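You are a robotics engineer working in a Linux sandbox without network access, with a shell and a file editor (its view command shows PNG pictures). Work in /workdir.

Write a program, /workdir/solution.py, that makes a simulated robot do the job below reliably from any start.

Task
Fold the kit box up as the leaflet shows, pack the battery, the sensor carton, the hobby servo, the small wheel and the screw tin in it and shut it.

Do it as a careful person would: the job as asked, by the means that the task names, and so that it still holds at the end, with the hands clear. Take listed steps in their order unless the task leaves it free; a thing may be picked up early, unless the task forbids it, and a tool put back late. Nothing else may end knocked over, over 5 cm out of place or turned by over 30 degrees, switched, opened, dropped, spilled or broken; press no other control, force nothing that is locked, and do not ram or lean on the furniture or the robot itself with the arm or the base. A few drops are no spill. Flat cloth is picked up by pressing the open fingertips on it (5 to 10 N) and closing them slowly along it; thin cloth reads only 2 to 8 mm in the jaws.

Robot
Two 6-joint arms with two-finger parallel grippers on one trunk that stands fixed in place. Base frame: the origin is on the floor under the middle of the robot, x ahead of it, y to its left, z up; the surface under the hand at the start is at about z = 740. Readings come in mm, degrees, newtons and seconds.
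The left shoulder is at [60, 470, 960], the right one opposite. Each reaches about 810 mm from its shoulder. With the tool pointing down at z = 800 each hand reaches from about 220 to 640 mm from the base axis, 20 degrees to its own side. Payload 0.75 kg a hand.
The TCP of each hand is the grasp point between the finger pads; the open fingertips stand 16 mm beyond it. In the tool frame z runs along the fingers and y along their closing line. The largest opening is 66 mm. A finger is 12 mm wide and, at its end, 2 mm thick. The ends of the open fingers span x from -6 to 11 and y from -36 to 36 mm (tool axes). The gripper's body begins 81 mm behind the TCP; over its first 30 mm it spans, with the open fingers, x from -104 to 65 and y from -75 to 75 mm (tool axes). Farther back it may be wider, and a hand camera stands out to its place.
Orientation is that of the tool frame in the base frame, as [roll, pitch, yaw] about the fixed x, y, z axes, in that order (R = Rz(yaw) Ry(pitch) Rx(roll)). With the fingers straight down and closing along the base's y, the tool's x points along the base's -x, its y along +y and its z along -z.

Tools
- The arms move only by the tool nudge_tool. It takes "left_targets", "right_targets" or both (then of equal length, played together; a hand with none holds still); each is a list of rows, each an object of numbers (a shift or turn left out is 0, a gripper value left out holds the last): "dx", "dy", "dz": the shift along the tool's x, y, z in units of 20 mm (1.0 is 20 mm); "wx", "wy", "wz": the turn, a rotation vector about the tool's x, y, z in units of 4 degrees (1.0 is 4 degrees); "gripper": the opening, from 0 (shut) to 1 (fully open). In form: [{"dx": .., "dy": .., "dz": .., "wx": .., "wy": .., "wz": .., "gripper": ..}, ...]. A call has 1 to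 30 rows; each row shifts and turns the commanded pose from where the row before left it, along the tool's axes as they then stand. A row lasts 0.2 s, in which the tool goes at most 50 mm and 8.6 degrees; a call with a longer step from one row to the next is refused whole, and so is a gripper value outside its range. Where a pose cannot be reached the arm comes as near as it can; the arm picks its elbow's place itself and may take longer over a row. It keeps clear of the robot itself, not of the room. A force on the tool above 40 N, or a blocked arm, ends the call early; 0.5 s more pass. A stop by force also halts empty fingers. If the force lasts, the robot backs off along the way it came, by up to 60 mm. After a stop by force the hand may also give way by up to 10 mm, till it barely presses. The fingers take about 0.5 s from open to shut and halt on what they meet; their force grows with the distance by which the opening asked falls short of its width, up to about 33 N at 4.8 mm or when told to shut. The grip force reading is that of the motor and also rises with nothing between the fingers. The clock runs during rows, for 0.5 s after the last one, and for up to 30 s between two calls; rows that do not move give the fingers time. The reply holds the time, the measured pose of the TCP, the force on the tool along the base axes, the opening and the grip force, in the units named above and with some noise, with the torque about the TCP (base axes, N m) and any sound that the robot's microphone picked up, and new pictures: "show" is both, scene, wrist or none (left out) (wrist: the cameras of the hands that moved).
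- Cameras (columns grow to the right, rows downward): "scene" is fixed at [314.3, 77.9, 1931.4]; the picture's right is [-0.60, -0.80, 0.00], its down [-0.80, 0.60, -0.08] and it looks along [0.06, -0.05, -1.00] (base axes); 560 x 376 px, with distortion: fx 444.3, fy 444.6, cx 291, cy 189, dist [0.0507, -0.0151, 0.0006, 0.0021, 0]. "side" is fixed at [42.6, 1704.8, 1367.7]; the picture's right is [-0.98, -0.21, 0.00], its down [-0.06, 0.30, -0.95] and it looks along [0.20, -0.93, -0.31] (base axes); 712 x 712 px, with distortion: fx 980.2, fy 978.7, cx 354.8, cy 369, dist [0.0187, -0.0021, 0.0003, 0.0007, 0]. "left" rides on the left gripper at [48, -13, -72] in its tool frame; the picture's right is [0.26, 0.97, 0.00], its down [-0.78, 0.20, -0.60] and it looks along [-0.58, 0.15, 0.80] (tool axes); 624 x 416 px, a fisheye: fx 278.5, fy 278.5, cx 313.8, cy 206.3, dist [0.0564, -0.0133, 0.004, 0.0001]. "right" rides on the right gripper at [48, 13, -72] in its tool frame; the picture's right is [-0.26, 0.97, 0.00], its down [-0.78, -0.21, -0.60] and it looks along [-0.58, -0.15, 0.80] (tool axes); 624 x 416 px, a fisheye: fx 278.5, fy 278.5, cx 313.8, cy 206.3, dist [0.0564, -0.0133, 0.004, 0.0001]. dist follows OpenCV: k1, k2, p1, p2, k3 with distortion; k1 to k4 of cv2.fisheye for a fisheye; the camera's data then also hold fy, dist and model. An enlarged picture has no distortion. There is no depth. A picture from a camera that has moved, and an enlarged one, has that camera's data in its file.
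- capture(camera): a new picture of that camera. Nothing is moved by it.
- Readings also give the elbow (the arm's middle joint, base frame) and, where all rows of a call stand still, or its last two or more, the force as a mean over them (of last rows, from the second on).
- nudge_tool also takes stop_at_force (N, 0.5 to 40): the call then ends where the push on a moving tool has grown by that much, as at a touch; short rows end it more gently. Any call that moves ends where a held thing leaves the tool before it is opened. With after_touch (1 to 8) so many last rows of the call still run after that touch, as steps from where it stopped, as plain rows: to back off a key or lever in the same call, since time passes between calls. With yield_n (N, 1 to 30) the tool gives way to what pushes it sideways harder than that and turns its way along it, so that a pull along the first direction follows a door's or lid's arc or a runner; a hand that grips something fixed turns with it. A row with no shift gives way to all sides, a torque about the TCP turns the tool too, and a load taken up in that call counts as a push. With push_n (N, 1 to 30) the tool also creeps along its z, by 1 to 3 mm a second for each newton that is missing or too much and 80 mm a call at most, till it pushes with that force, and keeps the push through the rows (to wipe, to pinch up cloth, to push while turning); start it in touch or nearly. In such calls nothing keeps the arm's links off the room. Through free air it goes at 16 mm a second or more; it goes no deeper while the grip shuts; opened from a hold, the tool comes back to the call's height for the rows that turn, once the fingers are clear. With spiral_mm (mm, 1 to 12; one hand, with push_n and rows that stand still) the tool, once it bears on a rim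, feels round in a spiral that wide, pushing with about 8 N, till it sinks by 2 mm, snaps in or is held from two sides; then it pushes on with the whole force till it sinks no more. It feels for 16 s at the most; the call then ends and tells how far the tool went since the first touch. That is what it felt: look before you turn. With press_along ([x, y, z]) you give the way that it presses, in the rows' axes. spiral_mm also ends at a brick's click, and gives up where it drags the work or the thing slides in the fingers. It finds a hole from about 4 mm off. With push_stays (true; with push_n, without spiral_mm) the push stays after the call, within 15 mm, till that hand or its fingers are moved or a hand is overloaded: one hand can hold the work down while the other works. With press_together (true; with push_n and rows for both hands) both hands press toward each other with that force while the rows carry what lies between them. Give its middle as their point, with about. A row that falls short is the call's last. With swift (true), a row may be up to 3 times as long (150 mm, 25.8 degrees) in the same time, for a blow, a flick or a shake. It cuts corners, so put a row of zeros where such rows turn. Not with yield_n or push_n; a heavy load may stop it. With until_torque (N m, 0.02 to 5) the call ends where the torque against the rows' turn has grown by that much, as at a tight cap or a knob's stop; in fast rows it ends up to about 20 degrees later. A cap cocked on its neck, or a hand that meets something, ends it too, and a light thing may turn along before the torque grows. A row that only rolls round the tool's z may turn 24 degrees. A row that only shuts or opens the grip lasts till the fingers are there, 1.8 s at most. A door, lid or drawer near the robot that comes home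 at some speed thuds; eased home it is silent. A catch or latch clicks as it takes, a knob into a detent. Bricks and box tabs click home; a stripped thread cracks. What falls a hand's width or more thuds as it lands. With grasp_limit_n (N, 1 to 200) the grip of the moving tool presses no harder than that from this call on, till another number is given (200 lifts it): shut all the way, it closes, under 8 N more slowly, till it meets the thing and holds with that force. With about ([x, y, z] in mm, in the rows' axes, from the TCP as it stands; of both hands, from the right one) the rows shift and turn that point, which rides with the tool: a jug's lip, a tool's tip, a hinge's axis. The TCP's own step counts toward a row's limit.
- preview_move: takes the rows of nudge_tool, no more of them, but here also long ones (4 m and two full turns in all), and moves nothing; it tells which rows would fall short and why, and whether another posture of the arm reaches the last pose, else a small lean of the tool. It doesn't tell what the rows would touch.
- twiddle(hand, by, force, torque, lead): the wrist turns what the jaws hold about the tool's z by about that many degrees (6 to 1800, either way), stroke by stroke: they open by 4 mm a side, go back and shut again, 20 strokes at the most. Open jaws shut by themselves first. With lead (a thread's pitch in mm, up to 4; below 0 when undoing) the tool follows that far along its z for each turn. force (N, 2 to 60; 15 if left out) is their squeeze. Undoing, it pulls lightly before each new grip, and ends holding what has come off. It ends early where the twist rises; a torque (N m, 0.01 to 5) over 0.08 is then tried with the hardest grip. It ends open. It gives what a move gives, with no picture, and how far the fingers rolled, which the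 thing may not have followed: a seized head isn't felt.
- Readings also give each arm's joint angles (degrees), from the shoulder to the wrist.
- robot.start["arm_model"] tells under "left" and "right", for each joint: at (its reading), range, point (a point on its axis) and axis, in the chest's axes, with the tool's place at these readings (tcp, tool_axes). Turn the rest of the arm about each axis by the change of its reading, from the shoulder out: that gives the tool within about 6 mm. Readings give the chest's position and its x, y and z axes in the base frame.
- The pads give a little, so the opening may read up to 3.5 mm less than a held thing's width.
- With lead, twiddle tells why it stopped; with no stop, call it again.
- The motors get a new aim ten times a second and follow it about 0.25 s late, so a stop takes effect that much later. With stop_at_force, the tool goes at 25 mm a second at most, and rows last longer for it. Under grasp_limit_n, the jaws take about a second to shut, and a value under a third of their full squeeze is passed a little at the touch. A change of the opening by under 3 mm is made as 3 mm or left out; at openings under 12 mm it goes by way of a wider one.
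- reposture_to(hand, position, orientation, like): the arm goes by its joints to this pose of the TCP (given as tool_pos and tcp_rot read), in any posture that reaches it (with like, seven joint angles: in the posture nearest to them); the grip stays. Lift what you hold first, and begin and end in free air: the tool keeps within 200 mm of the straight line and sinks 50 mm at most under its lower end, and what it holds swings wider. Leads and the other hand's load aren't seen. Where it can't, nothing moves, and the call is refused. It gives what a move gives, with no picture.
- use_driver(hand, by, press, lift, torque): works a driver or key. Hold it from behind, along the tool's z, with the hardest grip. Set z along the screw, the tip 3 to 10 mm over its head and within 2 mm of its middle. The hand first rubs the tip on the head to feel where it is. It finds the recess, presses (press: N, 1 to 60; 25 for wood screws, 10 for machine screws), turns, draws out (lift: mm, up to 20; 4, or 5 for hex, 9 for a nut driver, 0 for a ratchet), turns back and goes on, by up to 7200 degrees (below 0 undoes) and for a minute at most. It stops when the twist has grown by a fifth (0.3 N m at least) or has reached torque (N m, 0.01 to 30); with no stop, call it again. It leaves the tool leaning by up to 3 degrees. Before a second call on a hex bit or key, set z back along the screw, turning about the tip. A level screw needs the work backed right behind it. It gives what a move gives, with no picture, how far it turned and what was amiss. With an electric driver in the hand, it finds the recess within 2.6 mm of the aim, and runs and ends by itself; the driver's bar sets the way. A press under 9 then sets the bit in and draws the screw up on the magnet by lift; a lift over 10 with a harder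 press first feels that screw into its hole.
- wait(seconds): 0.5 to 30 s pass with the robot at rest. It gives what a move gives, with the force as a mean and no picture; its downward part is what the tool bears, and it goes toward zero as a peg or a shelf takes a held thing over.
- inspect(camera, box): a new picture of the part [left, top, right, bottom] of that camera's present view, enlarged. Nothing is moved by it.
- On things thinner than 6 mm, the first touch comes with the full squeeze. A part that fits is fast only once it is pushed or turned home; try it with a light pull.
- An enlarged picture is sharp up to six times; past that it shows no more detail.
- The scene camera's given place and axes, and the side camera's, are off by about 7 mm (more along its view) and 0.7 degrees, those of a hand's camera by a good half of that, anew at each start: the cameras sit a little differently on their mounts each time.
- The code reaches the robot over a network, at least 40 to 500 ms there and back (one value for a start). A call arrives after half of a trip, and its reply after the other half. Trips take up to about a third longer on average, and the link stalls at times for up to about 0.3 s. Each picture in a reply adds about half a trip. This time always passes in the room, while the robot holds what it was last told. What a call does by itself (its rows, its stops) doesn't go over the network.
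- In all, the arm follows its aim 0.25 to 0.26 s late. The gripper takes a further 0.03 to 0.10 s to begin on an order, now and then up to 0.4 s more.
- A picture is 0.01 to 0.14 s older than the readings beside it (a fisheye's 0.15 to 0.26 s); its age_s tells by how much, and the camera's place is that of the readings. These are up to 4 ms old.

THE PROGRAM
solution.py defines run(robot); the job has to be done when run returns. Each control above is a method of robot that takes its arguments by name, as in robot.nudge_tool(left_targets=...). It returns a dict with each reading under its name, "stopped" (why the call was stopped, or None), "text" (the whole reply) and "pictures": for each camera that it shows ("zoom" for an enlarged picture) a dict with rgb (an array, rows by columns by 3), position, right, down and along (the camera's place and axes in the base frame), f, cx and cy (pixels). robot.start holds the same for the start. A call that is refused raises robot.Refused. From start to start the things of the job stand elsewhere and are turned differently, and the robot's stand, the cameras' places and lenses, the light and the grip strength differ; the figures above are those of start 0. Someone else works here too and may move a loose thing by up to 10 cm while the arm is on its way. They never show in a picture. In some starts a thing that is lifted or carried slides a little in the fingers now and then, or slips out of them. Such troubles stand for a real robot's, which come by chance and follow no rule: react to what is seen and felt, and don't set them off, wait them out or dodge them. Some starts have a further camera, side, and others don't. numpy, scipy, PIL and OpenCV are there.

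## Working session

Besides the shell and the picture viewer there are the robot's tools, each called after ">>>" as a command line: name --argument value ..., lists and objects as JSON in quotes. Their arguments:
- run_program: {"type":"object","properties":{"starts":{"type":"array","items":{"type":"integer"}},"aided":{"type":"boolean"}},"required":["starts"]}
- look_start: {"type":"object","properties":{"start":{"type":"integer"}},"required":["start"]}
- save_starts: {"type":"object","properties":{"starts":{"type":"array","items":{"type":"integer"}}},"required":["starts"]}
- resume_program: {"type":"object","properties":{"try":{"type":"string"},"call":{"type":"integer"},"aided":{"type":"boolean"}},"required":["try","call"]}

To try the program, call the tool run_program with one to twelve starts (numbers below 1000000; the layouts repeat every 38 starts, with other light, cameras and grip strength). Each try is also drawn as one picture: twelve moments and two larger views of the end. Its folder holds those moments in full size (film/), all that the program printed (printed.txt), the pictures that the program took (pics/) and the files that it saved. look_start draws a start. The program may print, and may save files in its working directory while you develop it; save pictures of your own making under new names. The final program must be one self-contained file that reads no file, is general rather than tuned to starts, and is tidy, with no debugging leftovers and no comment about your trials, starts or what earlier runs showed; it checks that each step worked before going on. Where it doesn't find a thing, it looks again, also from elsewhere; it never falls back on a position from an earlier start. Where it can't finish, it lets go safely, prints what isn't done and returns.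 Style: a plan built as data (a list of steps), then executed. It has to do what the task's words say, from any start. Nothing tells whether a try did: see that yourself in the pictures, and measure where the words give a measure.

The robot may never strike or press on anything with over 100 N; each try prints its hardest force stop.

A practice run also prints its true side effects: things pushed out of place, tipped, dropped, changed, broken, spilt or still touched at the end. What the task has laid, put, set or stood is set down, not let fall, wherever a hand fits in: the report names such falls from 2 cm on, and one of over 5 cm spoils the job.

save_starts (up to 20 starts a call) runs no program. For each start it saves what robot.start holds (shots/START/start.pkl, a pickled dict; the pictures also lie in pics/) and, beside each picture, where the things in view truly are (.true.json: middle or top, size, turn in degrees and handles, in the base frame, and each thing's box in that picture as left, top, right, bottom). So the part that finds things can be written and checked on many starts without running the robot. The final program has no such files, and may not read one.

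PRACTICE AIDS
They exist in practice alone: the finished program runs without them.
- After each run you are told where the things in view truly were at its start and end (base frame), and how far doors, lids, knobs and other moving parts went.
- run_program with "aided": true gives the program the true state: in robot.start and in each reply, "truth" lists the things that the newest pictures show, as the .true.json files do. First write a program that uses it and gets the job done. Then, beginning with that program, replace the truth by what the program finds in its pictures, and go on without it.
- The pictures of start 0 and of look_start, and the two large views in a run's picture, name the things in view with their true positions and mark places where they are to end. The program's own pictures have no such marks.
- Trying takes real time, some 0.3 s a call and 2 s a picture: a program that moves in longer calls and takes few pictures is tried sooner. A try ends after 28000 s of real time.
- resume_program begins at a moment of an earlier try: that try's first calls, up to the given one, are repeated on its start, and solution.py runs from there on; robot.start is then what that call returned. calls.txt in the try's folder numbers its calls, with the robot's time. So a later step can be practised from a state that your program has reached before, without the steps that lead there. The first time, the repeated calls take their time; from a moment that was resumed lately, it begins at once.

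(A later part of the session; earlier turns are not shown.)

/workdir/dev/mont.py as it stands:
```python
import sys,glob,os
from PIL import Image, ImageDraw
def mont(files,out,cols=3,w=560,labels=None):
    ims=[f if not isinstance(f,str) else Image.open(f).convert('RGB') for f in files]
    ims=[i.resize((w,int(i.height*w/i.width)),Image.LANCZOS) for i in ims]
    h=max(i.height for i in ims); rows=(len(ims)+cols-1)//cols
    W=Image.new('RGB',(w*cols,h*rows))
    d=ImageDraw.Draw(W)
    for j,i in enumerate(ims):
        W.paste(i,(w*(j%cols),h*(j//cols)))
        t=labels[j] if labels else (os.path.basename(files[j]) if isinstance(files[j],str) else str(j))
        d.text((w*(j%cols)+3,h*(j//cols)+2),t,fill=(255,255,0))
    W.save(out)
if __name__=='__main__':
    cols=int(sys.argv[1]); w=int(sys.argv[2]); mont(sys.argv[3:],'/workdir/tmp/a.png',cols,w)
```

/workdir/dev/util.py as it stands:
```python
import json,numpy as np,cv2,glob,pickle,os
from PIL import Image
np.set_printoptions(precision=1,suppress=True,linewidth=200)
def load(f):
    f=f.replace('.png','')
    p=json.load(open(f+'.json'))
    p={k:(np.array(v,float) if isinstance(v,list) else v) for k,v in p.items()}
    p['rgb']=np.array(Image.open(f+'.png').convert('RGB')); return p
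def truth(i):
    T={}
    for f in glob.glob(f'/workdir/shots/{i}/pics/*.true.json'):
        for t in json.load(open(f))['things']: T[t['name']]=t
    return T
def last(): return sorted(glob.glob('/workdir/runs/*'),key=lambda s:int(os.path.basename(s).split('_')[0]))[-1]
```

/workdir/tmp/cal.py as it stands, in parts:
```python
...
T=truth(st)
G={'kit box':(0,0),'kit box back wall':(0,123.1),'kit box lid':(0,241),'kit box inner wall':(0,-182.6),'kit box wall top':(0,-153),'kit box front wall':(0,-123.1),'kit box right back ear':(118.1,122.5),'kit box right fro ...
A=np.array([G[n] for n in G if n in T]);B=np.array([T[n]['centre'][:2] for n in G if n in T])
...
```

```bash
cd /workdir
mkdir -p src; cat > src/a_geom.py <<'EOF'
import numpy as np
import cv2
from scipy.optimize import least_squares
from scipy.spatial.transform import Rotation

TABLE = 740.0
X, Y, Z = np.eye(3)


class Failed(Exception):
    """A step did not work and could not be put right."""


def vec(*a):
    return np.array(a, float)


def unit(v):
    v = np.asarray(v, float)
    return v / (np.linalg.norm(v, axis=-1, keepdims=True) + 1e-12)


def rot(w):
    """Rotation matrix of a rotation vector in degrees."""
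    return cv2.Rodrigues(np.radians(np.asarray(w, float)))[0]


def rotvec(R):
    return Rotation.from_matrix(R).as_rotvec(degrees=True)


def nearest_rotation(A):
    u, _, v = np.linalg.svd(np.asarray(A, float))
    return u @ v


def sind(a):
    return np.sin(np.radians(a))


def cosd(a):
    return np.cos(np.radians(a))


def wrap(a, period=360.0):
    return (a + period / 2) % period - period / 2


def aim(fingers, camera):
    """Tool axes with the fingers along one direction and the camera on the side of another."""
    z = unit(fingers)
    x = unit(camera - np.dot(camera, z) * z)
    return np.column_stack([x, np.cross(z, x), z])

EOF
cat > src/b_arm.py <<'EOF'

# ---------------------------------------------------------------- the arms

JOINTS = [0, 1, 3, 4, 5, 6]
TIP = vec(3.3, 0, 16.5)                        # middle of the shut fingertips, tool axes
OPENING = 66.0
LINK_KG = vec(.8, .35, .4, .12, .65)
SAG = vec(0, .155, .125, .5, .3, 0)            # degrees that a joint gives per N m of weight
BAND = vec(.08, .08, .25, .14, .2, .14)        # degrees that a joint trails its aim ...
BAND_LOAD = vec(0, .09, .055, 0, 0, 0)         # ... and more per N m that it bears
GIVE = vec(.35, .16, .2, .7, .9, 3.)           # degrees per N m of push


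class Way:
    """A point of a path: fingertip place, tool axes, opening (mm) and push (N)."""

    def __init__(self, p, R, grip=None, push=(0, 0, 0), step=None, dwell=0):
        self.p, self.R, self.grip, self.push = np.array(p, float), R, grip, np.array(push, float)
        self.step, self.dwell = step, dwell


class Arm:
    """Kinematics of one arm, as the motors read it and as calibrated against the blank."""

    def __init__(self, name, start):
        self.name = name
        self.side = 1 if name == 'left' else -1
        model = start['arm_model'][name]
        chest, axes = np.array(start['chest position']), np.array(start['chest axes']).T
        self.home = np.array(model['at'])[JOINTS]
        self.limits = np.array(model['range'])[JOINTS]
        self.points = np.array(model['point'])[JOINTS] @ axes.T + chest
        self.axes = unit(np.array(model['axis'])[JOINTS] @ axes.T)
        self.tool = axes @ nearest_rotation(np.array(model['tool_axes']).T)
        self.tip0 = axes @ model['tcp'] + chest + self.tool @ TIP
        self.offset, self.droop, self.shift = np.zeros(6), np.zeros(6), np.zeros(3)
        self.mount, self.nudge = np.zeros(6), np.zeros(3)
        self.read(start)
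        self.aimed = self.q + self.lead(self.q, np.zeros(6))
        self.trend = np.zeros(6)
        self.push = np.zeros(3)
        self.grip = self.width
        self.goal = self.pose()

    def chain(self, q):
        """Fingertip, tool axes, and a point and the direction of each joint's axis."""
        R, t, P, A = np.eye(3), np.zeros(3), np.empty((6, 3)), np.empty((6, 3))
        for i in range(6):
            P[i], A[i] = R @ self.points[i] + t, R @ self.axes[i]
            D = rot(A[i] * (q[i] - self.home[i]))
            R, t = D @ R, D @ (t - P[i]) + P[i]
        return R @ self.tip0 + t, R @ self.tool, P, A

    def weight(self, q):
        """Torque of the arm's own weight on each joint, N m."""
        p, R, P, A = self.chain(q)
        mids = np.vstack([(P[1:5] + P[2:6]) / 2, p + R @ vec(-18, 0, -116)])
        borne = np.triu(np.ones((6, 5)), -1) * LINK_KG * 9.81e-3
        arm = (borne[:, :, None] * (mids[None] - P[:, None])).sum(1)
        return A[:, 1] * arm[:, 0] - A[:, 0] * arm[:, 1]

    def fk(self, q, true=True):
        if not true:
            return self.chain(q)[:2]
        p, R = self.chain(q + self.offset + self.droop * self.weight(q))[:2]
        return p + self.shift + self.nudge, R

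    def ik(self, p, R, q, true=True):
        """Joint angles for a pose, found from q on; None if it is out of reach."""
        q = np.array(q, float)
        for _ in range(25):
            p0, R0 = self.fk(q, true)
            miss = np.r_[p - p0, np.radians(rotvec(R @ R0.T)) * 200]
            if np.abs(miss).max() < .03:
                return q
            tip, _, P, A = self.chain(q)
            J = np.r_[np.cross(A, tip - P).T, A.T * 200]
            step = np.degrees(J.T @ np.linalg.solve(J @ J.T + np.eye(6), miss))
            q += step * min(1, 25 / np.abs(step).max())
        return None

    def lead(self, q, trend, push=np.zeros(3)):
        """How far the aim must lie beyond q to make up for weight, friction and a push."""
        load = self.weight(q)
        tip, _, P, A = self.chain(q)
        torque = np.cross(A, tip - P) @ push / 1000
        return -SAG * load + (BAND + BAND_LOAD * np.abs(load + torque)) * trend + GIVE * torque

    def read(self, reply):
        R = Rotation.from_euler('xyz', reply[self.name + '_tcp_rot'], degrees=True).as_matrix()
        self.reading = np.array(reply[self.name + '_tool_pos'], float), R
        q = np.array(reply[self.name + '_joint angles'])[JOINTS]
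        fine = self.ik(self.reading[0] + R @ TIP, R, q, true=False)
        self.q = fine if fine is not None and np.abs(fine - q).max() < 1.5 else q
        self.width = reply[self.name + '_gripper_width']
        self.force = np.array(reply.get(self.name + '_mean force', reply[self.name + '_force']), float)

    def pose(self):
        return self.fk(self.q)

    def tip(self):
        return self.pose()[0]

    def stations(self, ways, step):
        """Cuts a path into rows: joint angles, opening and push for each."""
        (p0, R0), q, grip, push = self.pose(), self.q, self.grip, self.push
        out = []
        for way in ways:
            turn = rotvec(way.R @ R0.T)
            stride = way.step or step
            n = int(np.ceil(max(np.linalg.norm(way.p - p0) / stride,
                                np.linalg.norm(turn) / min(6.5, stride * .6), 1e-3)))
            grip = grip if way.grip is None else way.grip
            for t in np.arange(1, n + 1) / n:
                nxt = self.ik(p0 + t * (way.p - p0), rot(turn * t) @ R0, q)
                if nxt is None or not self.allowed(nxt) or np.abs(nxt - q).max() > 30:
                    raise Failed('the %s arm cannot reach %s' % (self.name, np.round(way.p)))
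                q = nxt
                out.append((q, grip, push + t * (way.push - push)))
            out += [out[-1]] * way.dwell
            p0, R0, push = way.p, way.R, way.push
        return out

    def allowed(self, q):
        return bool(np.all(q > self.limits[:, 0] + 3) and np.all(q < self.limits[:, 1] - 3))

    def row_to(self, aimed, grip):
        """The row that takes the commanded pose to these joint angles, or as far as a row goes."""
        (p0, R0), (p1, R1) = self.fk(self.aimed, False), self.fk(aimed, False)
        shift, turn = R0.T @ (p1 - R1 @ TIP - p0 + R0 @ TIP), rotvec(R0.T @ R1)
        over = max(np.linalg.norm(shift) / 49, np.linalg.norm(turn) / 8.4)
        if over > 1:
            return self.row_to(self.aimed + (aimed - self.aimed) * .95 / over, grip)
        self.aimed, self.grip = aimed, grip
        values = np.r_[shift / 20, turn / 4, np.clip(grip / OPENING, 0, 1)]
        return dict(zip(('dx', 'dy', 'dz', 'wx', 'wy', 'wz', 'gripper'), map(float, values)))


class Hands:
    """Moves the two arms along paths of their true fingertips."""

    def __init__(self, robot):
        self.robot = robot
        self.left, self.right = Arm('left', robot.start), Arm('right', robot.start)
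        self.arms = self.left, self.right
        self.reply = robot.start

    def call(self, tool, **args):
        reply = getattr(self.robot, tool)(**args)
        if 'left_tool_pos' in reply:
            self.reply = reply
            for arm in self.arms:
                arm.read(reply)
        return reply

    def play(self, tracks, **options):
        """Plays lists of stations. True if all rows ran."""
        n = max(map(len, tracks.values()))
        last = {arm: arm.q for arm in tracks}
        for first in range(0, n, 30):
            rows = {}
            for arm, track in tracks.items():
                rows[arm.name + '_targets'] = mine = []
                for i in range(first, min(n, first + 30)):
                    q, grip, arm.push = track[min(i, len(track) - 1)]
                    arm.trend = np.clip(arm.trend + (q - last[arm]) / .1, -1, 1)
                    mine.append(arm.row_to(q + arm.lead(q, arm.trend, arm.push), grip))
                    last[arm] = q
            extra = {k: v for k, v in options.items() if k != 'show' or first + 30 >= n}
            reply = self.call('nudge_tool', **rows, **extra)
            if reply['stopped'] or any('out of reach' in key for key in reply):
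                for arm in tracks:
                    arm.trend, arm.push = np.zeros(6), np.zeros(3)
                    arm.aimed = arm.q + arm.lead(arm.q, arm.trend)
                return False
        return True

    def move(self, paths, step=30, **options):
        """paths: for each arm a Way or a list of them; step: mm a row."""
        paths = {arm: ways if isinstance(ways, list) else [ways] for arm, ways in paths.items()}
        tracks = {arm: arm.stations(ways, step) for arm, ways in paths.items()}
        for arm, ways in paths.items():
            arm.goal = ways[-1].p, ways[-1].R
        return self.play(tracks, **options)

    def settle(self, *arms, within=1.0):
        """Takes out what is left between free hands and their goals."""
        for _ in range(3):
            rows = {}
            for arm in arms:
                miss = arm.ik(*arm.goal, arm.q)
                if miss is None or np.linalg.norm(arm.goal[0] - arm.tip()) < within:
                    continue
                want, miss = miss, miss - arm.q
                far = np.abs(miss) > .06
                same = np.sign(miss) == np.sign(arm.trend)
                arm.trend = np.where(far, np.sign(miss), arm.trend)
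                aimed = np.where(same, arm.aimed + miss, want + arm.lead(want, arm.trend))
                rows[arm.name + '_targets'] = [arm.row_to(np.where(far, aimed, arm.aimed), arm.grip), {'dx': 0.}]
            if not rows:
                return
            self.call('nudge_tool', **rows)

    def swing(self, arm, p, R, like):
        """Goes by the joints to a pose in the posture near 'like'; the commanded pose is then exactly known."""
        q = arm.ik(p, R, like)
        if q is None or not arm.allowed(q):
            raise Failed('the %s arm cannot reach %s' % (arm.name, np.round(p)))
        arm.trend, arm.push = np.sign(q - arm.q), np.zeros(3)
        aimed = q + arm.lead(q, arm.trend)
        tip, axes = arm.fk(aimed, False)
        self.call('reposture_to', hand=arm.name, position=list(map(float, tip - axes @ TIP)),
                  orientation=list(map(float, Rotation.from_matrix(axes).as_euler('xyz', degrees=True))),
                  like=list(map(float, np.insert(aimed, 2, 0))))
        arm.aimed, arm.goal = aimed, (np.array(p, float), R)

EOF
cat > src/c_cam.py <<'EOF'

# ---------------------------------------------------------------- pictures

class View:
    """One picture with its lens and its place; p and R may be replaced by better values."""

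    def __init__(self, pic):
        self.p = np.array(pic['position'], float)
        self.R = nearest_rotation(np.column_stack([pic['right'], pic['down'], pic['along']]))
        self.f, self.c = vec(pic['f'], pic.get('fy', pic['f'])), vec(pic['cx'], pic['cy'])
        self.model, self.k = pic.get('model'), pic.get('dist')
        self.rgb = cv2.GaussianBlur(pic['rgb'].astype(np.float32), (0, 0), .7)
        self.size = vec(*pic['rgb'].shape[1::-1])
        red, blue = self.rgb[..., 0], self.rgb[..., 2]
        self.red, self.blueness = red.copy(), (blue - red) / (blue + red + 20)
        self.arm = None

    def lens(self, Q):
        """Pixels of points given in the camera's axes."""
        k = self.k
        if self.model == 'fisheye':
            r = np.hypot(Q[..., 0], Q[..., 1]) + 1e-9
            t = np.arctan2(r, Q[..., 2])
            m = Q[..., :2] * (t * np.polyval([k[3], k[2], k[1], k[0], 1], t * t) / r)[..., None]
        else:
            m = Q[..., :2] / np.maximum(Q[..., 2:], 1e-6)
            if self.model:
                x, y = m[..., 0], m[..., 1]
                r2 = np.minimum(x * x + y * y, 2)
                g = np.polyval([k[4], k[1], k[0], 1], r2)
                m = np.stack([x * g + 2 * k[2] * x * y + k[3] * (r2 + 2 * x * x),
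                              y * g + 2 * k[3] * x * y + k[2] * (r2 + 2 * y * y)], -1)
        return m * self.f + self.c

    def project(self, P):
        return self.lens((P - self.p) @ self.R)

    def rays(self, uv):
        uv = np.array(uv, float).reshape(-1, 2)
        m = (uv - self.c) / self.f
        if self.model == 'fisheye':
            d, k = np.linalg.norm(m, axis=1) + 1e-9, self.k
            t = d
            for _ in range(8):
                t = d / np.polyval([k[3], k[2], k[1], k[0], 1], t * t)
            return np.c_[m * (np.sin(t) / d)[:, None], np.cos(t)] @ self.R.T
        Q = np.c_[m, np.ones(len(m))]
        for _ in range(6):
            Q[:, :2] += (uv - self.lens(Q)) / self.f
        return unit(Q) @ self.R.T

    def on_level(self, uv, z):
        d = self.rays(uv)
        return self.p + d * ((z - self.p[2]) / np.minimum(d[:, 2], -1e-3))[:, None]

    def inside(self, uv, rim=3):
        return np.all((uv > rim) & (uv < self.size - 1 - rim), axis=-1)

    def sample(self, image, uv):
        flat = uv.reshape(len(uv), -1, 2).astype(np.float32)
        out = cv2.remap(image, flat[..., 0], flat[..., 1], cv2.INTER_LINEAR, borderValue=0)
        return out.reshape(uv.shape[:-1] + image.shape[2:])

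    def ride_on(self, arm):
        """Notes the arm's state and the camera's given place in the tool's axes."""
        tcp, R = arm.reading
        self.arm, self.q, self.width = arm, arm.q.copy(), arm.width
        self.seat = R.T @ (self.p - tcp) - TIP, R.T @ self.R
        self.place()
        return self

    def in_tool(self, mount):
        D = rot(mount[3:])
        return D @ self.seat[0] + mount[:3], D @ self.seat[1]

    def place(self):
        (p, R), (cp, cR) = self.arm.fk(self.q), self.in_tool(self.arm.mount)
        self.p, self.R = p + R @ cp, R @ cR

    def across(self, P, along, outward):
        """Pixels of edge points and the picture's direction across the edge, pointing outward."""
        u = self.project(P)
        t = self.project(P + along * .5) - u
        n = unit(np.c_[t[:, 1], -t[:, 0]])
        return u, n * np.sign(((self.project(P + outward * .5) - u) * n).sum(1))[:, None]


def card_edges(view, u, n, reach):
    """Looks across each edge point for the step from white card to blue table."""
    s = np.arange(-reach - 4, reach + 4.1, .5)
    uv = u[:, None] + s[None, :, None] * n[:, None]
    red, blue = view.sample(view.red, uv), view.sample(view.blueness, uv)
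    i, k = np.arange(8, len(s) - 8), np.arange(len(u))
    before, step, after = (red[:, i - 2 + d] - red[:, i + 2 + d] for d in (-1, 0, 1))
    good = ((np.maximum(blue[:, i + 5], blue[:, i + 8]) > blue[:, i - 6] + .1) & (red[:, i - 6] > 50)
            & (step > .12 * red[:, i - 6]) & (step >= before) & (step >= after))
    score = np.where(good, np.log(np.maximum(step, 1)) - np.abs(s[i]) / reach, -9)
    j = score.argmax(1)
    a, b, c = before[k, j], step[k, j], after[k, j]
    off = s[i[j]] + .25 * (c - a) / np.maximum(2 * b - a - c, 1e-3)
    return (score[k, j] > -9) & view.inside(u), u + off[:, None] * n


def finger_lines(width):
    """Points, directions and inner points of the fingers' silhouette near their tips (from TIP)."""
    P, T, inner = [], [], []
    for s in (1, -1):
        near, far, back = (vec(x, s * (width / 2 + e), 16.88) for x, e in ((8.2, .12), (-1.54, .12), (8.2, 2.55)))
        for a, b, parts in ((near, far, np.linspace(.2, .8, 5)),
                            (far, far + 40 * vec(-.35, s * .09, -1), np.linspace(.08, 1, 10)),
                            (back, back + 30 * vec(.21, s * .42, -1), np.linspace(.1, 1, 10))):
            for t in parts:
                P.append(a + t * (b - a))
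                T.append(unit(b - a))
                inner.append(vec(0, s * (width / 2 + 3), 0))
    return np.array(P) - TIP, np.array(T), np.array(inner) - TIP


def fit_mount(views):
    """How a hand's camera sits on its mount, from the outline of the open fingers."""
    def pixels(view, mount, P):
        p, R = view.in_tool(mount)
        return view.lens((P - p) @ R)

    mount = np.zeros(6)
    for reach in (25, 25, 15, 8, 4, 3):
        found = []
        for view in views:
            P, T, inner = finger_lines(view.width)
            u = pixels(view, mount, P)
            t = pixels(view, mount, P + T) - u
            n = unit(np.c_[t[:, 1], -t[:, 0]])
            n *= np.sign(((u - pixels(view, mount, inner)) * n).sum(1))[:, None]
            s = np.arange(-reach - 3, reach + 3.1, .5)
            light = view.sample(view.rgb, u[:, None] + s[None, :, None] * n[:, None]).max(2)
            i, k, root = np.arange(6, len(s) - 6), np.arange(len(u)), np.sqrt(light)
            step = np.where(light[:, i - 5] < 90, root[:, i + 2] - root[:, i - 2], 0)
            j = step.argmax(1)
            slope = np.stack([light[k, i[j] + d + 1] - light[k, i[j] + d - 1] for d in range(-4, 5)], 1).clip(0)
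            off = s[i[j]] + .5 * (slope @ np.arange(-4, 5)) / (slope.sum(1) + 1e-6)
            good = step[k, j] > 1.5
            found.append((view, P[good], (u + off[:, None] * n)[good], n[good]))

        def misses(m):
            edge = [((pixels(v, m, P) - u) * n).sum(1) / max(.4, reach / 6) for v, P, u, n in found]
            return np.r_[np.concatenate(edge) / np.sqrt(len(views)), m[:3] / 6, m[3:] / .4]

        mount = least_squares(misses, mount, loss='soft_l1', f_scale=.5).x
    return mount

EOF
cat > src/d_box.py <<'EOF'

# ---------------------------------------------------------------- the kit box
# Box axes: origin on the table under the floor's middle, y toward the lid, z up.

CARD = 2.8
SIDE, END, EAR, WALL = 91.6, 96.6, 93.2, 53.0
ROLL, LID_END, WING = 156.3, 332.4, 87.0


def mirrored(half):
    return np.array(list(half) + [(-x, y) for x, y in half[::-1]], float)


def make_panels():
    """name: (parent, point on the crease, direction away from it, outline when flat)."""
    panels = {
        'floor': (None, None, None, mirrored([(SIDE, -END), (SIDE, END)])),
        'front': ('floor', (0, -END), (0, -1), mirrored([(92.3, -END - WALL), (92.3, -101.7), (90.8, -END)])),
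        'top': ('front', (0, -END - WALL), (0, -1), mirrored([(87.9, -ROLL), (88.3, -END - WALL)])),
        'inner': ('top', (0, -ROLL), (0, -1), mirrored(
            [(33, -206.4), (35.7, -209.4), (65.7, -209.4), (68.5, -206.4), (84.9, -206.4), (87.9, -ROLL)])),
        'back': ('floor', (0, END), (0, 1), mirrored([(90.8, END), (90.8, END + WALL)])),
        'lid': ('back', (0, END + WALL), (0, 1), mirrored([(WING, END + WALL), (WING, LID_END)])),
        'flap': ('lid', (0, LID_END), (0, 1), mirrored([(81.6, LID_END), (69.7, 375.8)]))}
    ear = np.array([(94.5, EAR), (141.6, EAR), (141.6, 132), (131.5, 152.4), (94.5, 152.4)])
    wall = np.array([(SIDE, -EAR), (143.3, -EAR), (143.3, EAR), (SIDE, EAR)])
    wing = np.array([(WING, 155.8), (95, 157.6), (103, 162.8), (113, 173.4), (122.3, 187.5), (131, 204.8),
                     (131.4, 307.4), (WING, 325)])
    for s in (1, -1):
        panels['side', s] = 'floor', (s * SIDE, 0), (s, 0), (wall * (s, 1))[::s]
        panels['front ear', s] = ('side', s), (0, -EAR), (0, -1), (ear * (s, -1))[::-s]
        panels['back ear', s] = ('side', s), (0, EAR), (0, 1), (ear * (s, 1))[::s]
        panels['wing', s] = 'lid', (s * WING, 0), (s, 0), (wing * (s, 1))[::s]
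    return panels


PANELS = make_panels()
SLOTS = [np.array([(x - 18.5, -92), (x - 18.5, -87.2), (x + 18.5, -87.2), (x + 18.5, -92)]) for x in (50.1, -50.1)]


def in_outline(outline, xy):
    """Which of the points lie inside a polygon."""
    a, b = outline[:, None], np.roll(outline, -1, 0)[:, None]
    spans = (a[..., 1] > xy[:, 1]) != (b[..., 1] > xy[:, 1])
    at = a[..., 0] + (xy[:, 1] - a[..., 1]) * (b[..., 0] - a[..., 0]) / (b[..., 1] - a[..., 1] + 1e-9)
    return (spans & (xy[:, 0] < at)).sum(0) % 2 == 1


def edge_points(outline, step=5.0):
    """Points along an outline with their outward directions."""
    P, N = [], []
    for a, b in zip(outline, np.roll(outline, -1, 0)):
        length = np.linalg.norm(b - a)
        if length > 9:
            t = (b - a) / length
            for s in np.linspace(3, length - 3, max(1, int(length / step))):
                P.append(a + s * t)
                N.append((t[1], -t[0]))
    return np.array(P), np.array(N)


def blank_rim():
    """Points on the upper rim of the flat blank where the table shows beside it."""
    P, N = map(np.vstack, zip(*[edge_points(o) for o in [p[3] for p in PANELS.values()] + SLOTS]))
    free = ~np.any([in_outline(p[3], P + 4 * N) for p in PANELS.values()], 0)
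    free |= np.any([in_outline(o, P + N) for o in SLOTS], 0)
    return np.c_[P, np.full(len(P), CARD)][free], np.c_[N, np.zeros(len(N))][free]


RIM, RIM_OUT = blank_rim()


class Box:
    """Where the box lies and how far each crease is folded."""

    def __init__(self, x, y, yaw):
        self.at = vec(x, y, yaw)
        self.fold = {name: 0.0 for name in PANELS}

    @property
    def R(self):
        return rot(Z * self.at[2])

    @property
    def origin(self):
        return vec(self.at[0], self.at[1], TABLE)

    def point(self, *p):
        return np.asarray(p[0] if len(p) == 1 else p, float) @ self.R.T + self.origin

    def local(self, P):
        return (P - self.origin) @ self.R

    def frames(self, fold=None):
        """For each panel the turn and shift from its flat place to its folded one, in box axes."""
        fold, out = {**self.fold, **(fold or {})}, {}
        for name, (parent, crease, away, _) in PANELS.items():
            if parent is None:
                out[name] = np.eye(3), np.zeros(3)
                continue
            R, t = out[parent]
            D, pivot = rot(vec(away[1], -away[0], 0) * fold[name]), vec(*crease, CARD / 2)
            out[name] = R @ D, R @ (pivot - D @ pivot) + t
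        return out


def find_blank(view, cell=4.0):
    """The flat blank in a picture from above, by matching its shape with what is not table."""
    xs, ys = np.arange(-150, 1000, cell), np.arange(-700, 700, cell)
    grid = np.stack(np.broadcast_arrays(xs[:, None], ys[None], TABLE + CARD), -1)
    uv = view.project(grid)
    rgb, blue = view.sample(view.rgb, uv), view.sample(view.blueness, uv)
    on_top = (grid[..., 0] > 230) & (grid[..., 0] < 700) & (np.abs(grid[..., 1]) < 550) & (rgb.max(2) > 25)
    split = np.mean(np.percentile(blue[on_top], [12, 75]))
    table = (blue > split) & (rgb[..., 2] > rgb[..., 1])
    near = cv2.blur(rgb[..., 2] * table, (61, 61)) / (cv2.blur(table.astype(np.float32), (61, 61)) + 1e-3)
    white = ~table & (rgb.min(2) > .6 * rgb.max(2)) & (rgb.max(2) > near)
    shown = (white.astype(np.float32) - table).astype(np.float32)
    half, best = int(330 / cell), (-np.inf,)
    for yaw in np.arange(0, 360, 2.):
        R, shape = rot(Z * yaw)[:2, :2], np.zeros((2 * half + 1,) * 2, np.uint8)
        for panel in PANELS.values():
            corners = ((panel[3] - (0, 83)) @ R.T / cell + half)[:, ::-1]
            cv2.fillPoly(shape, [np.round(corners * 16).astype(np.int32)], 1, shift=4)
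        ring = cv2.dilate(shape, np.ones((9, 9), np.uint8)) - shape
        core = cv2.erode(shape, np.ones((9, 9), np.uint8))
        pattern = shape - .8 * core - ring.astype(np.float32)
        score = cv2.matchTemplate(shown, pattern.astype(np.float32), cv2.TM_CCORR) / np.abs(pattern).sum()
        i, j = np.unravel_index(score.argmax(), score.shape)
        if score[i, j] > best[0]:
            best = score[i, j], vec(xs[i + half], ys[j + half]) - R @ (0, 83), yaw
    return Box(*best[1], best[2]), best[0]


def fit_view(view, box, reaches, spread):
    """Moves a view until the flat blank's rim lies on the picture's; returns the edge points found."""
    P, N = box.point(RIM), RIM_OUT @ box.R.T
    p0, R0, x = view.p, view.R, np.zeros(6)
    pivot = p0 if view.arm is None else view.arm.fk(view.q)[0]

    def put(x):
        view.p, view.R = pivot + rot(x[3:]) @ (p0 - pivot) + x[:3], rot(x[3:]) @ R0

    def misses(x):
        put(x)
        edge = ((view.project(P[good]) - u[good]) * n[good]).sum(1)
        return np.r_[edge / max(.4, reach / 5), x[:3] / spread[0], x[3:] / spread[1]]

    for reach in reaches:
        guess, n = view.across(P, np.cross(N, Z), N)
        good, u = card_edges(view, guess, n, reach)
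        x = least_squares(misses, x, loss='cauchy', x_scale=[1, 1, 1, .3, .3, .3]).x
        put(x)
    good &= np.abs(((view.project(P) - u) * n).sum(1)) < .8
    return RIM[good], u[good], n[good]


def calibrate(box, seen):
    """Fits the arms' joint offsets and the blank's place to the rim points in the hands' pictures."""
    arms = list({view.arm: None for view, *_ in seen})
    at0 = box.at.copy()
    spread = np.r_[[1.2, 1.2, 1.2, 2.5, 2.5, 2.5], [.1, .25, .5, .5], [1.5] * 3, [.7] * 3, [.3] * 3]
    mounts = [arm.mount.copy() for arm in arms]

    def misses(x):
        box.at = at0 + x[:3]
        out = [x[:3] / (30, 30, 2)]
        for k, arm in enumerate(arms):
            y = x[3 + 19 * k:22 + 19 * k]
            arm.offset, arm.droop, arm.shift, arm.mount = y[:6], np.r_[0, y[6:10], 0], y[10:13], mounts[k] + y[13:]
            out.append(y / spread)
        for view, found, weights in poses:
            view.place()
            p, R = box.local(view.p), box.R.T @ view.R
            out.append(weights @ np.r_[p - found[0], rotvec(R @ found[1].T)])
        return np.concatenate(out)

    poses = []
    for view, P, u, n in seen:
        p, R = box.local(view.p), box.R.T @ view.R

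        def edge(x):
            return ((view.lens((P - p - x[:3]) @ (rot(x[3:]) @ R)) - u) * n).sum(1)

        J = np.column_stack([edge(e * .01) - edge(e * 0) for e in np.eye(6)]) / .01
        doubt = np.linalg.inv(J.T @ J + 1e-3 * np.eye(6)) + np.diag([.7 ** 2] * 3 + [.2 ** 2] * 3)
        poses.append((view, (p, R), np.linalg.cholesky(np.linalg.inv(doubt)).T))
    fit = least_squares(misses, np.zeros(3 + 19 * len(arms)), loss='soft_l1', f_scale=2, max_nfev=15)
    return np.sqrt(np.mean(misses(fit.x)[-6 * len(poses):] ** 2))

EOF
cat > tmp/t_find.py <<'EOF'
import sys; sys.path.insert(0,'dev')
from util import *; from mont import mont
for f in 'a_geom b_arm c_cam d_box'.split(): exec(open(f'src/{f}.py').read())
import time
for st in range(38):
    S=pickle.load(open(f'shots/{st}/start.pkl','rb')); t=time.time()
    v=View(S['pictures']['scene']); b,sc=find_blank(v); T=truth(st)['kit box']
    P,u,n=fit_view(v,b,(5,3,2),(10,.7))
    print(st,b.at-[*T['centre'][:2],T['yaw']%360],'%.2f'%sc,len(P),len(RIM),'%.1f'%(time.time()-t),end=' | ' if st%2==0 else '\n')
EOF
python3 tmp/t_find.py
```

```text
0 [-8.  3.  1.] 0.72 252 358 0.5 | 1 [14.3 11.2  0. ] 0.82 279 358 0.5
2 [ 4.2 -0.2  0. ] 0.77 253 358 0.5 | 3 [-12.1   8.5   1. ] 0.80 277 358 0.5
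4 [  5.9 -10.5  -1. ] 0.82 300 358 0.5 | 5 [-8.9  4.   0. ] 0.64 212 358 0.5
6 [10.9 -0.5  0. ] 0.91 324 358 0.5 | 7 [14.6  4.9  1. ] 0.59 181 358 0.5
8 [32.8  2.8 -1. ] 0.66 243 358 0.5 | 9 [-6.1  4.5  0. ] 0.78 268 358 0.5
10 [-6.3  4.2  0. ] 0.73 268 358 0.5 | 11 [-4.1  2.9  0. ] 0.76 264 358 0.5
12 [5.3 6.2 2. ] 0.73 243 358 0.5 | 13 [ 5.9 -6.2  0. ] 0.70 221 358 0.5
14 [-10.7  -1.5   1. ] 0.63 199 358 0.5 | 15 [-9.1 -2.1  1. ] 0.75 259 358 0.5
16 [ -7.3 -16.5   2. ] 0.82 279 358 0.5 | 17 [  1.7 -24.5   1. ] 0.79 286 358 0.5
18 [-2.1 -9.2  0. ] 0.77 242 358 0.5 | 19 [-12.1  -6.5   1. ] 0.70 217 358 0.5
20 [9.5 4.9 0. ] 0.69 248 358 0.5 | 21 [ 2.2 -5.2  0. ] 0.79 243 358 0.5
22 [ 4.6 -7.8  1. ] 0.81 256 358 0.5 | 23 [-9.6 -0.   2. ] 0.69 222 358 0.5
24 [-26.8   3.8   0. ] 0.78 272 358 0.5 | 25 [-10.9  12.9   0. ] 0.82 275 358 0.5
26 [ 12.3 -20.8   0. ] 0.82 279 358 0.5 | 27 [ 6.6 -6.1  1. ] 0.62 168 358 0.5
28 [-8.9 -7.   1. ] 0.71 229 358 0.5 | 29 [13.2 -0.2 -1. ] 0.73 232 358 0.5
30 [-8.3 -4.5  1. ] 0.77 258 358 0.5 | 31 [ 1.1 12.5  0. ] 0.65 179 358 0.5
32 [18.5 -5.1  0. ] 0.72 233 358 0.5 | 33 [-1.1  4.9  1. ] 0.75 259 358 0.5
34 [-24.3 -12.5   0. ] 0.78 283 358 0.5 | 35 [-2.6  7.   0. ] 0.76 243 358 0.5
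36 [18.  -7.3  1. ] 0.72 241 358 0.5 | 37 [-9.6  7.8  1. ] 0.65 196 358 0.5
```

```bash
cd /workdir; cat > dev/harness.py <<'EOF'

# ================================================================ dev harness (not in the final program)
import json, pickle, time, os, traceback
np.set_printoptions(precision=1, suppress=True, linewidth=200)
_out = open('out.txt', 'w')
def say(*a): print(*a, file=_out, flush=True)
class Spy:
    def __init__(s, robot, n=0):
        s._r = robot; s.start = robot.start; s.Refused = robot.Refused; s.n = n; s.truth = {}; s.fresh = set(); s.log = open('log.jsonl', 'w'); s.note(robot.start); s.last = robot.start; s.tag = ''
    def note(s, r):
        if r.get('truth'):
            s.fresh = {t['name'] for t in r['truth']}
            s.truth.update({t['name']: t for t in r['truth']})
    def __getattr__(s, name):
        def f(**k):
            s.n += 1
            try: r = getattr(s._r, name)(**k)
            except s.Refused as e:
                say(s.n, 'REFUSED', name, e); raise
            s.note(r)
            if 'clock' in r: s.last = r
            d = {a: b for a, b in r.items() if a not in ('pictures', 'text')}
            d['n'] = s.n; d['call'] = name; d['tag'] = s.tag; d['pics'] = list(r.get('pictures') or [])
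            s.log.write(json.dumps(d, default=str) + '\n'); s.log.flush()
            odd = {a: b for a, b in d.items() if not a.startswith(('left_', 'right_', 'chest', 'clock', 'truth', 'n', 'call', 'tag', 'pics', 'stops so far')) and 'joints allow' not in a and b and name not in ('inspect', 'capture')}
            if odd: say(s.n, '!!', odd)
            return r
        return f
    def folds(s):
        return ' '.join('%s=%.0f' % (n[8:].replace('right ', 'R').replace('left ', 'L').replace(' ', '_'), s.truth[n]['now']) for n in sorted(s.fresh) if 'now' in s.truth[n] and abs(s.truth[n]['now']) > .5)
    def box(s):
        t = s.truth['kit box']; return 'box %s %s%s' % (t['centre'], t['yaw'], ' tilt %s' % t['tilt'] if t.get('tilt') else '')
def save(job, name):
    spy = job.hands.robot; job.hands.robot = None; reply, job.hands.reply = job.hands.reply, None
    pickle.dump((spy.n, spy.truth, {k: pack(v) for k, v in job.__dict__.items()}), open('ck_%s.pkl' % name, 'wb'))
    job.hands.robot = spy; job.hands.reply = reply; say(spy.n, 'CHECKPOINT', name)
def pack(o):
    if type(o).__name__ == 'Arm': return ('@arm', o.name)
    if type(o).__name__ == 'Hands': return ('@hands', {a.name: dict(a.__dict__) for a in o.arms})
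    if type(o).__name__ in ('Box', 'View'): return ('@' + type(o).__name__, {k: pack(v) for k, v in o.__dict__.items()})
    if isinstance(o, dict): return {k: pack(v) for k, v in o.items()}
    if isinstance(o, (list, tuple)): return type(o)(pack(v) for v in o)
    return o
def load(robot, path, cls):
    n, truth, d = pickle.load(open('/workdir/runs/' + path, 'rb'))
    spy = Spy(robot, n); spy.truth = {**truth, **spy.truth}
    hands = Hands.__new__(Hands); hands.robot = spy; hands.reply = robot.start
    for name, a in d['hands'][1].items():
        arm = Arm.__new__(Arm); arm.__dict__.update(a); setattr(hands, name, arm)
    hands.arms = hands.left, hands.right
    def un(o):
        if isinstance(o, tuple) and o and isinstance(o[0], str) and o[0].startswith('@'):
            if o[0] == '@arm': return getattr(hands, o[1])
            if o[0] == '@hands': return hands
            c = globals()[o[0][1:]]; x = c.__new__(c); x.__dict__.update({k: un(v) for k, v in o[1].items()}); return x
        if isinstance(o, dict): return {k: un(v) for k, v in o.items()}
        if isinstance(o, (list, tuple)): return type(o)(un(v) for v in o)
        return o
    job = cls.__new__(cls); job.__dict__.update({k: un(v) for k, v in d.items()})
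    return job
_shots = [0]
def peek(job, tag, at=(0, 0, 25), half=170, cams=('side',)):
    from PIL import Image
    spy = job.hands.robot
    for cam in cams:
        v = job.fixed[cam]; P = job.box.point(at); u = v.project(P); k = half * v.f[0] / np.linalg.norm(P - v.p); W, H = v.size
        r = spy.inspect(camera=cam, box=[int(max(0, u[0] - k)), int(max(0, u[1] - k * H / W)), int(min(W, u[0] + k)), int(min(H, u[1] + k * H / W))])
        im = r['pictures']['zoom']['rgb']
        Image.fromarray((255 * (im / 255.) ** .7).astype('u1')).save('p%03d_%s_%s.jpg' % (spy.n, tag, cam), quality=90)
        say(spy.n, tag, cam, spy.folds(), spy.box())
def state(job, tag=''):
    b = job.box
    say(job.hands.robot.n, tag, 't=%.0f' % job.hands.reply['clock'], ' | '.join('%s tip %s F %s w %.1f' % (a.name[0], b.local(a.tip()), a.force @ b.R, a.width) for a in job.hands.arms))
EOF
cat > dev/e4.py <<'EOF'
class Job:
    def __init__(s, robot):
        s.hands = Hands(robot)
        s.fixed = {c: View(p) for c, p in robot.start['pictures'].items() if c in ('scene', 'side')}
    def shots(s, *arms):
        return [View(s.hands.call('capture', camera=a.name)['pictures'][a.name]).ride_on(a) for a in arms]
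    def setup(s):
        H = s.hands
        s.box, score = find_blank(s.fixed['scene']); box = s.box
        for a in H.arms:
            H.swing(a, vec(330, a.side * 250, 960), aim(-Z, -X), a.q)
        mid = box.point(0, 83, 0); seen = []; views = {a: [] for a in H.arms}
        for k, (x, y, z, yaw, tx, ty) in enumerate([(-10, 130, 190, -20, 0, 0), (30, 150, 110, -80, -10, 0), (-40, 190, 70, -80, 0, -15), (-60, 170, 90, -20, 15, -10), (20, 170, 70, 40, -15, 5), (-20, 150, 90, 80, 0, 5)]):
            H.move({a: Way(mid + vec(x, a.side * y, z), aim(vec(sind(tx), a.side * sind(ty), -1), rot(Z * a.side * yaw) @ -X), 66, dwell=1) for a in H.arms}, step=40, show='wrist')
            for a in H.arms:
                v = View(H.reply['pictures'][a.name]).ride_on(a); views[a].append(v)
                if k == 0: a.mount = fit_mount([v]); v.place()
                best = None; p0, R0 = v.p, v.R
                for d in ([(0, 0), (25, 0), (-25, 0), (0, 25), (0, -25)] if k == 0 else [(0, 0)]):
                    v.p, v.R = p0 + vec(*d, 0), R0
                    e = fit_view(v, box, (30, 20, 12, 6, 3, 2), (15, 4))
                    if best is None or len(e[0]) > len(best[0][0]): best = e, v.p, v.R
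                e, v.p, v.R = best
                say(k, a.name, len(e[0]), 'moved', v.p - p0, rotvec(v.R @ R0.T))
                seen.append((v, *e))
            if k in (0, 5):
                keep = [(v.p, v.R) for v, *_ in seen]
                if k == 5:
                    for a in H.arms: a.mount = fit_mount(views[a])
                t = time.time(); say('cal', calibrate(box, seen), box.at, time.time() - t)
                for (v, *_), (p, R) in zip(seen, keep):
                    if k == 5: say('   res', v.arm.name, v.p - p + (v.R - R) @ R.T @ (v.arm.fk(v.q)[0] - p), rotvec(v.R @ R.T))
                    v.p, v.R = p, R
        for a in H.arms: say(a.name, a.offset, a.droop * 10, a.shift, a.mount)
def run(robot):
    job = Job(Spy(robot)); job.setup(); save(job, 'cal')
    H, box = job.hands, job.box; L, Rr = H.arms; B = box.R; P = box.point
    Rh = B @ aim(vec(0, -.35, -1), vec(0, -1, 0))
    Rl = B @ aim(vec(-.12, 0, -1), vec(0, -1, 0))
    def outer(x, y, z, w=66): return P(x, y, z) - (w / 2) * Rl[:, 1] * np.sign(Rl[:, 1] @ B[:, 0])
    H.move({Rr: Way(P(-20, 125, 30), Rh, 0), L: Way(outer(158, -60, 30), Rl, 66)}, show='wrist'); H.settle(L, Rr); state(job, 'hover')
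    H.move({Rr: Way(P(-20, 125, 3), Rh, push=(0, 0, -10), dwell=2), L: Way(outer(158, -60, 0), Rl, push=(0, 0, -2), dwell=2)}, step=8); state(job, 'down')
    say('outer finger at', box.local(L.tip()) - box.local(outer(0, 0, 0)))
    peek(job, 'down', (110, -60, 30), 110)
    H.move({L: Way(outer(143, -60, 0), Rl, push=B @ vec(-4, 0, -1), dwell=1)}, step=4); state(job, 'edge'); peek(job, 'edge', (110, -60, 30), 110)
    H.move({L: [Way(outer(SIDE + 51.7 * cosd(a), -60, 51.7 * sind(a) - a / 5), Rl, push=B @ vec(-4 + a / 10, 0, 0)) for a in (5, 10, 20, 30)]}, step=3); state(job, 'up30'); peek(job, 'up30', (110, -60, 30), 110)
    for x in (115, 93, 83, 73, 60):
        H.move({L: Way(outer(x, -60, 30), Rl, dwell=2)}, step=8); state(job, 'x%d' % x); peek(job, 'x%d' % x, (110, -60, 30), 110)
        H.move({L: Way(outer(min(146, x + 52), -60, 30), Rl, dwell=2)}, step=10); peek(job, 'rel%d' % x, (110, -60, 30), 110)
    H.call('wait', seconds=20); peek(job, 'later', (110, -60, 30), 110)
EOF
cat > dev/build.sh <<'EOF'
#!/bin/bash
# usage: build.sh extra-files...
cd /workdir; cat src/[a-d]_*.py dev/harness.py "$@" > solution.py; python3 -m py_compile solution.py
EOF
chmod +x dev/build.sh; dev/build.sh dev/e4.py
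```

```text
(no output)
```

>>> run_program --starts '[0]' --aided true

```text
start 0: the program ran to its end; ended at 83 s after 40 calls; force stops 0; side effects: kit box back is still touched; picture: runs/007_start0/film.png
truly, at the start (base frame, mm): kit box middle [410.0, 48.0, 741.0], turned 179.0 degrees; battery middle [540.0, 304.0, 749.0], turned 128.0 degrees; kit box inside top [410.0, 46.0, 743.0], turned 179.0 degrees; sensor carton middle [483.0, 406.0, 750.0], turned -41.0 degrees; hobby servo middle [301.0, 436.0, 750.0], turned 20.0 degrees; small wheel middle [341.0, -412.0, 750.0], turned 125.0 degrees; screw tin middle [435.0, -381.0, 750.0], turned 57.0 degrees; kit box right back ear middle [289.0, -72.0, 741.0], turned to 0.0 degrees (shut 90.0, open 0.0); kit box back wall middle [407.0, -76.0, 741.0], turned to -0.0 degrees (shut 90.0, open 0.0); kit box right lid wing middle [296.0, -194.0, 741.0], turned to 0.0 degrees (shut 90.0, open 0.0); kit box lid middle [404.0, -194.0, 741.0], turned to 0.0 degrees (shut 90.0, open 0.0); kit box right side middle [292.0, 51.0, 741.0], turned to 0.0 degrees (shut 90.0, open 0.0); kit box wall top middle [414.0, 201.0, 741.0], turned to -0.0 degrees (shut 90.0, open 0.0); kit box front wall middle [413.0, 171.0, 741.0], turned to -0.0 degrees (shut 90.0, open 0.0); kit box inner wall middle [415.0, 230.0, 741.0], turned to -0.0 degrees (shut 90.0, open 0.0); kit box right front ear middle [295.0, 173.0, 741.0], turned to -0.0 degrees (shut 90.0, open 0.0)
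truly, at the end (base frame, mm): kit box middle [412.0, 49.0, 741.0], turned 179.0 degrees; battery middle [540.0, 304.0, 749.0], turned 128.0 degrees; kit box inside top [412.0, 48.0, 743.0], turned 179.0 degrees; sensor carton middle [483.0, 406.0, 750.0], turned -41.0 degrees; hobby servo middle [301.0, 436.0, 750.0], turned 20.0 degrees; small wheel middle [341.0, -412.0, 750.0], turned 125.0 degrees; screw tin middle [435.0, -381.0, 750.0], turned 57.0 degrees; kit box back wall middle [409.0, -74.0, 741.0], turned to -0.0 degrees (shut 90.0, open 0.0); kit box right side middle [294.0, 52.0, 742.0], turned to 0.0 degrees (shut 90.0, open 0.0); kit box right front ear middle [297.0, 175.0, 742.0], turned to -0.0 degrees (shut 90.0, open 0.0); kit box left back ear middle [527.0, -76.0, 742.0], turned to 0.1 degrees (shut 90.0, open 0.0); kit box lid middle [406.0, -192.0, 742.0], turned to 0.4 degrees (shut 90.0, open 0.0); kit box front wall middle [415.0, 173.0, 742.0], turned to -0.0 degrees (shut 90.0, open 0.0); kit box wall top middle [416.0, 202.0, 742.0], turned to -0.0 degrees (shut 90.0, open 0.0); kit box right back ear middle [291.0, -70.0, 742.0], turned to 0.1 degrees (shut 90.0, open 0.0); kit box left lid wing middle [513.0, -198.0, 742.0], turned to 0.0 degrees (shut 90.0, open 0.0)
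truly, parts that move: kit box right back ear turns from 90 (shut) to 0 (open) degrees: 0 at the start, 0 to 0.1 on the way, 0.1 at the end; kit box back wall turns from 90 (shut) to 0 (open) degrees: -0 at the start, -0 to -0 on the way, -0 at the end; kit box right lid wing turns from 90 (shut) to 0 (open) degrees: 0 at the start, 0 to 0 on the way, 0 at the end; kit box lid turns from 90 (shut) to 0 (open) degrees: 0 at the start, 0 to 0.4 on the way, 0.4 at the end; kit box right side turns from 90 (shut) to 0 (open) degrees: 0 at the start, 0 to 0 on the way, 0 at the end; kit box wall top turns from 90 (shut) to 0 (open) degrees: -0 at the start, -0 to -0 on the way, -0 at the end; kit box front wall turns from 90 (shut) to 0 (open) degrees: -0 at the start, -0 to -0 on the way, -0 at the end; kit box inner wall turns from 90 (shut) to 0 (open) degrees: -0 at the start, -0 to -0 on the way, -0 at the end
```

```bash
cd /workdir; d=$(ls -d runs/*|tail -1); cat $d/out.txt | cut -c1-220; python3 dev/mont.py 5 380 $d/p*.jpg
```

```text
0 left 217 moved [-10.7   1.5  -1.4] [-2.3  1.1  2.9]
0 right 147 moved [ 0.9  4.3 -0.8] [-2.8 -0.1  0.6]
cal 0.05441833351087718 [407.4  39.5 178.8] 0.34928274154663086
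1 left 218 moved [-1.8  0.9  0.8] [-0.2 -0.4  0.1]
1 right 179 moved [-3.1  0.4  1. ] [-0.2 -0.2  0.2]
2 left 233 moved [-0.1 -1.7  1. ] [ 0.3 -0.8 -0.1]
2 right 184 moved [ 1.3 -0.6  1.4] [-0.   0.2  0.4]
3 left 166 moved [-0.5 -2.7  0.2] [ 0.5 -0.3  0.2]
3 right 140 moved [ 1.3 -0.7  1.4] [ 0.3  0.4 -0.1]
4 left 108 moved [-0.2 -0.3  1.2] [-0.3 -0.1  0.2]
4 right 100 moved [-1.2 -1.   0.3] [-0.3 -0.6  0.6]
5 left 124 moved [ 1.  -1.9  0.5] [ 0.1 -0.1  0.1]
5 right 110 moved [ 1.  -1.  -0.1] [-0.3  0.   0. ]
cal 2.277092311597634 [409.9  42.3 178. ] 1.863539457321167
   res left [ 8.6 -7.5  0.5] [ 0.2 -0.1 -1.8]
   res right [-0.4 -7.8  0.4] [-0.  -0.1 -1.8]
   res left [ 4.5  3.5 -0.2] [ 0.2  0.1 -0.8]
   res right [ 0.7  2.8 -0.4] [-0.   0.3 -0.7]
   res left [ 3.2  3.3 -0.4] [-0.3  0.3 -0.7]
   res right [-1.8  3.7 -0.4] [ 0.1  0.1 -0.9]
   res left [3.6 3.5 0.2] [-0.1 -0.  -0.8]
   res right [-1.1  4.1  0. ] [-0.1 -0.3 -0.5]
   res left [3.4 3.  0.1] [ 0.  -0.1 -0.9]
   res right [-0.1  4.  -0.7] [-0.1  0.6 -1.1]
   res left [2.8 3.1 0.4] [-0.2 -0.1 -0.8]
   res right [-0.8  3.4  0.3] [ 0.1 -0.1 -0.6]
left [-0.1  0.1 -1.4  2.1 -0.8  0.9] [ 0.  -0.   3.2  0.2  3.1  0. ] [ 0.   0.5 -1.5] [ 2.7  2.   3.8  0.2  0.2 -0.1]
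right [ 0.2  0.5 -0.7 -2.1  1.9  1.9] [ 0.   0.1  0.6  2.8 -1.1  0. ] [-0.  -0.5  1. ] [ 6.4 -1.9  2.5  0.  -0.1 -0.3]
8 CHECKPOINT cal
12 hover t=30 l tip [125.1 -60.3  34.3] F [ 1.4 -2.7  0.2] w 65.9 | r tip [-20.1 124.9  29.5] F [-0.8 -0.8 -2.4] w 0.0
13 down t=32 l tip [125.9 -60.2   5.2] F [ 1.5 -2.5 10.2] w 65.9 | r tip [-17.5 128.5   3.4] F [ 4.9  6.6 20.5] w 0.0
outer finger at [158.7 -60.2   1.3]
14 down side  box [411.0, 48.0, 741.0] 179.0
15 edge t=34 l tip [124.3 -57.4   4.7] F [ 14.2 -11.1  16.2] w 65.9 | r tip [-17.7 128.5   3.3] F [ 4.4  5.7 21.3] w 0.0
16 edge side  box [411.0, 48.0, 741.0] 179.0
17 up30 t=38 l tip [103.3 -60.6  23.3] F [ 0.2  0.2 -1.7] w 65.9 | r tip [-17.8 128.    3.5] F [ 5.   7.2 21.1] w 0.0
18 up30 side  box [411.0, 49.0, 741.0] 178.0
19 x115 t=39 l tip [ 83.1 -60.2  34. ] F [ 2.3 -2.3  0.7] w 65.9 | r tip [-17.8 128.    3.5] F [ 4.8  5.9 21. ] w 0.0
20 x115 side  box [411.0, 49.0, 741.0] 178.0
22 rel115 side  box [411.0, 49.0, 741.0] 178.0
23 x93 t=44 l tip [ 60.2 -60.4  34.7] F [ 2.  -2.5  0.3] w 65.9 | r tip [-17.8 128.    3.5] F [ 5.3  6.2 21.2] w 0.0
24 x93 side  box [411.0, 49.0, 741.0] 178.0
26 rel93 side  box [411.0, 49.0, 741.0] 178.0
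27 x83 t=49 l tip [ 51.  -60.6  34.3] F [ 2.1 -2.2  0.6] w 65.9 | r tip [-17.9 127.9   3.5] F [ 5.1  5.8 21.2] w 0.0
28 x83 side  box [412.0, 49.0, 741.0] 178.0
30 rel83 side  box [412.0, 49.0, 741.0] 178.0
31 x73 t=54 l tip [ 40.4 -60.4  34.5] F [ 1.8 -2.6  0.8] w 65.9 | r tip [-18.  127.6   3.4] F [ 4.8  5.9 20.9] w 0.0
32 x73 side  box [412.0, 49.0, 741.0] 178.0
34 rel73 side  box [412.0, 49.0, 741.0] 178.0
35 x60 t=59 l tip [ 27.5 -60.3  33.7] F [ 2.4 -2.6  0.6] w 65.9 | r tip [-18.  127.5   3.4] F [ 4.9  5.7 20.9] w 0.0
36 x60 side  box [412.0, 49.0, 741.0] 178.0
38 rel60 side  box [412.0, 49.0, 741.0] 178.0
40 later side  box [412.0, 49.0, 741.0] 179.0
```

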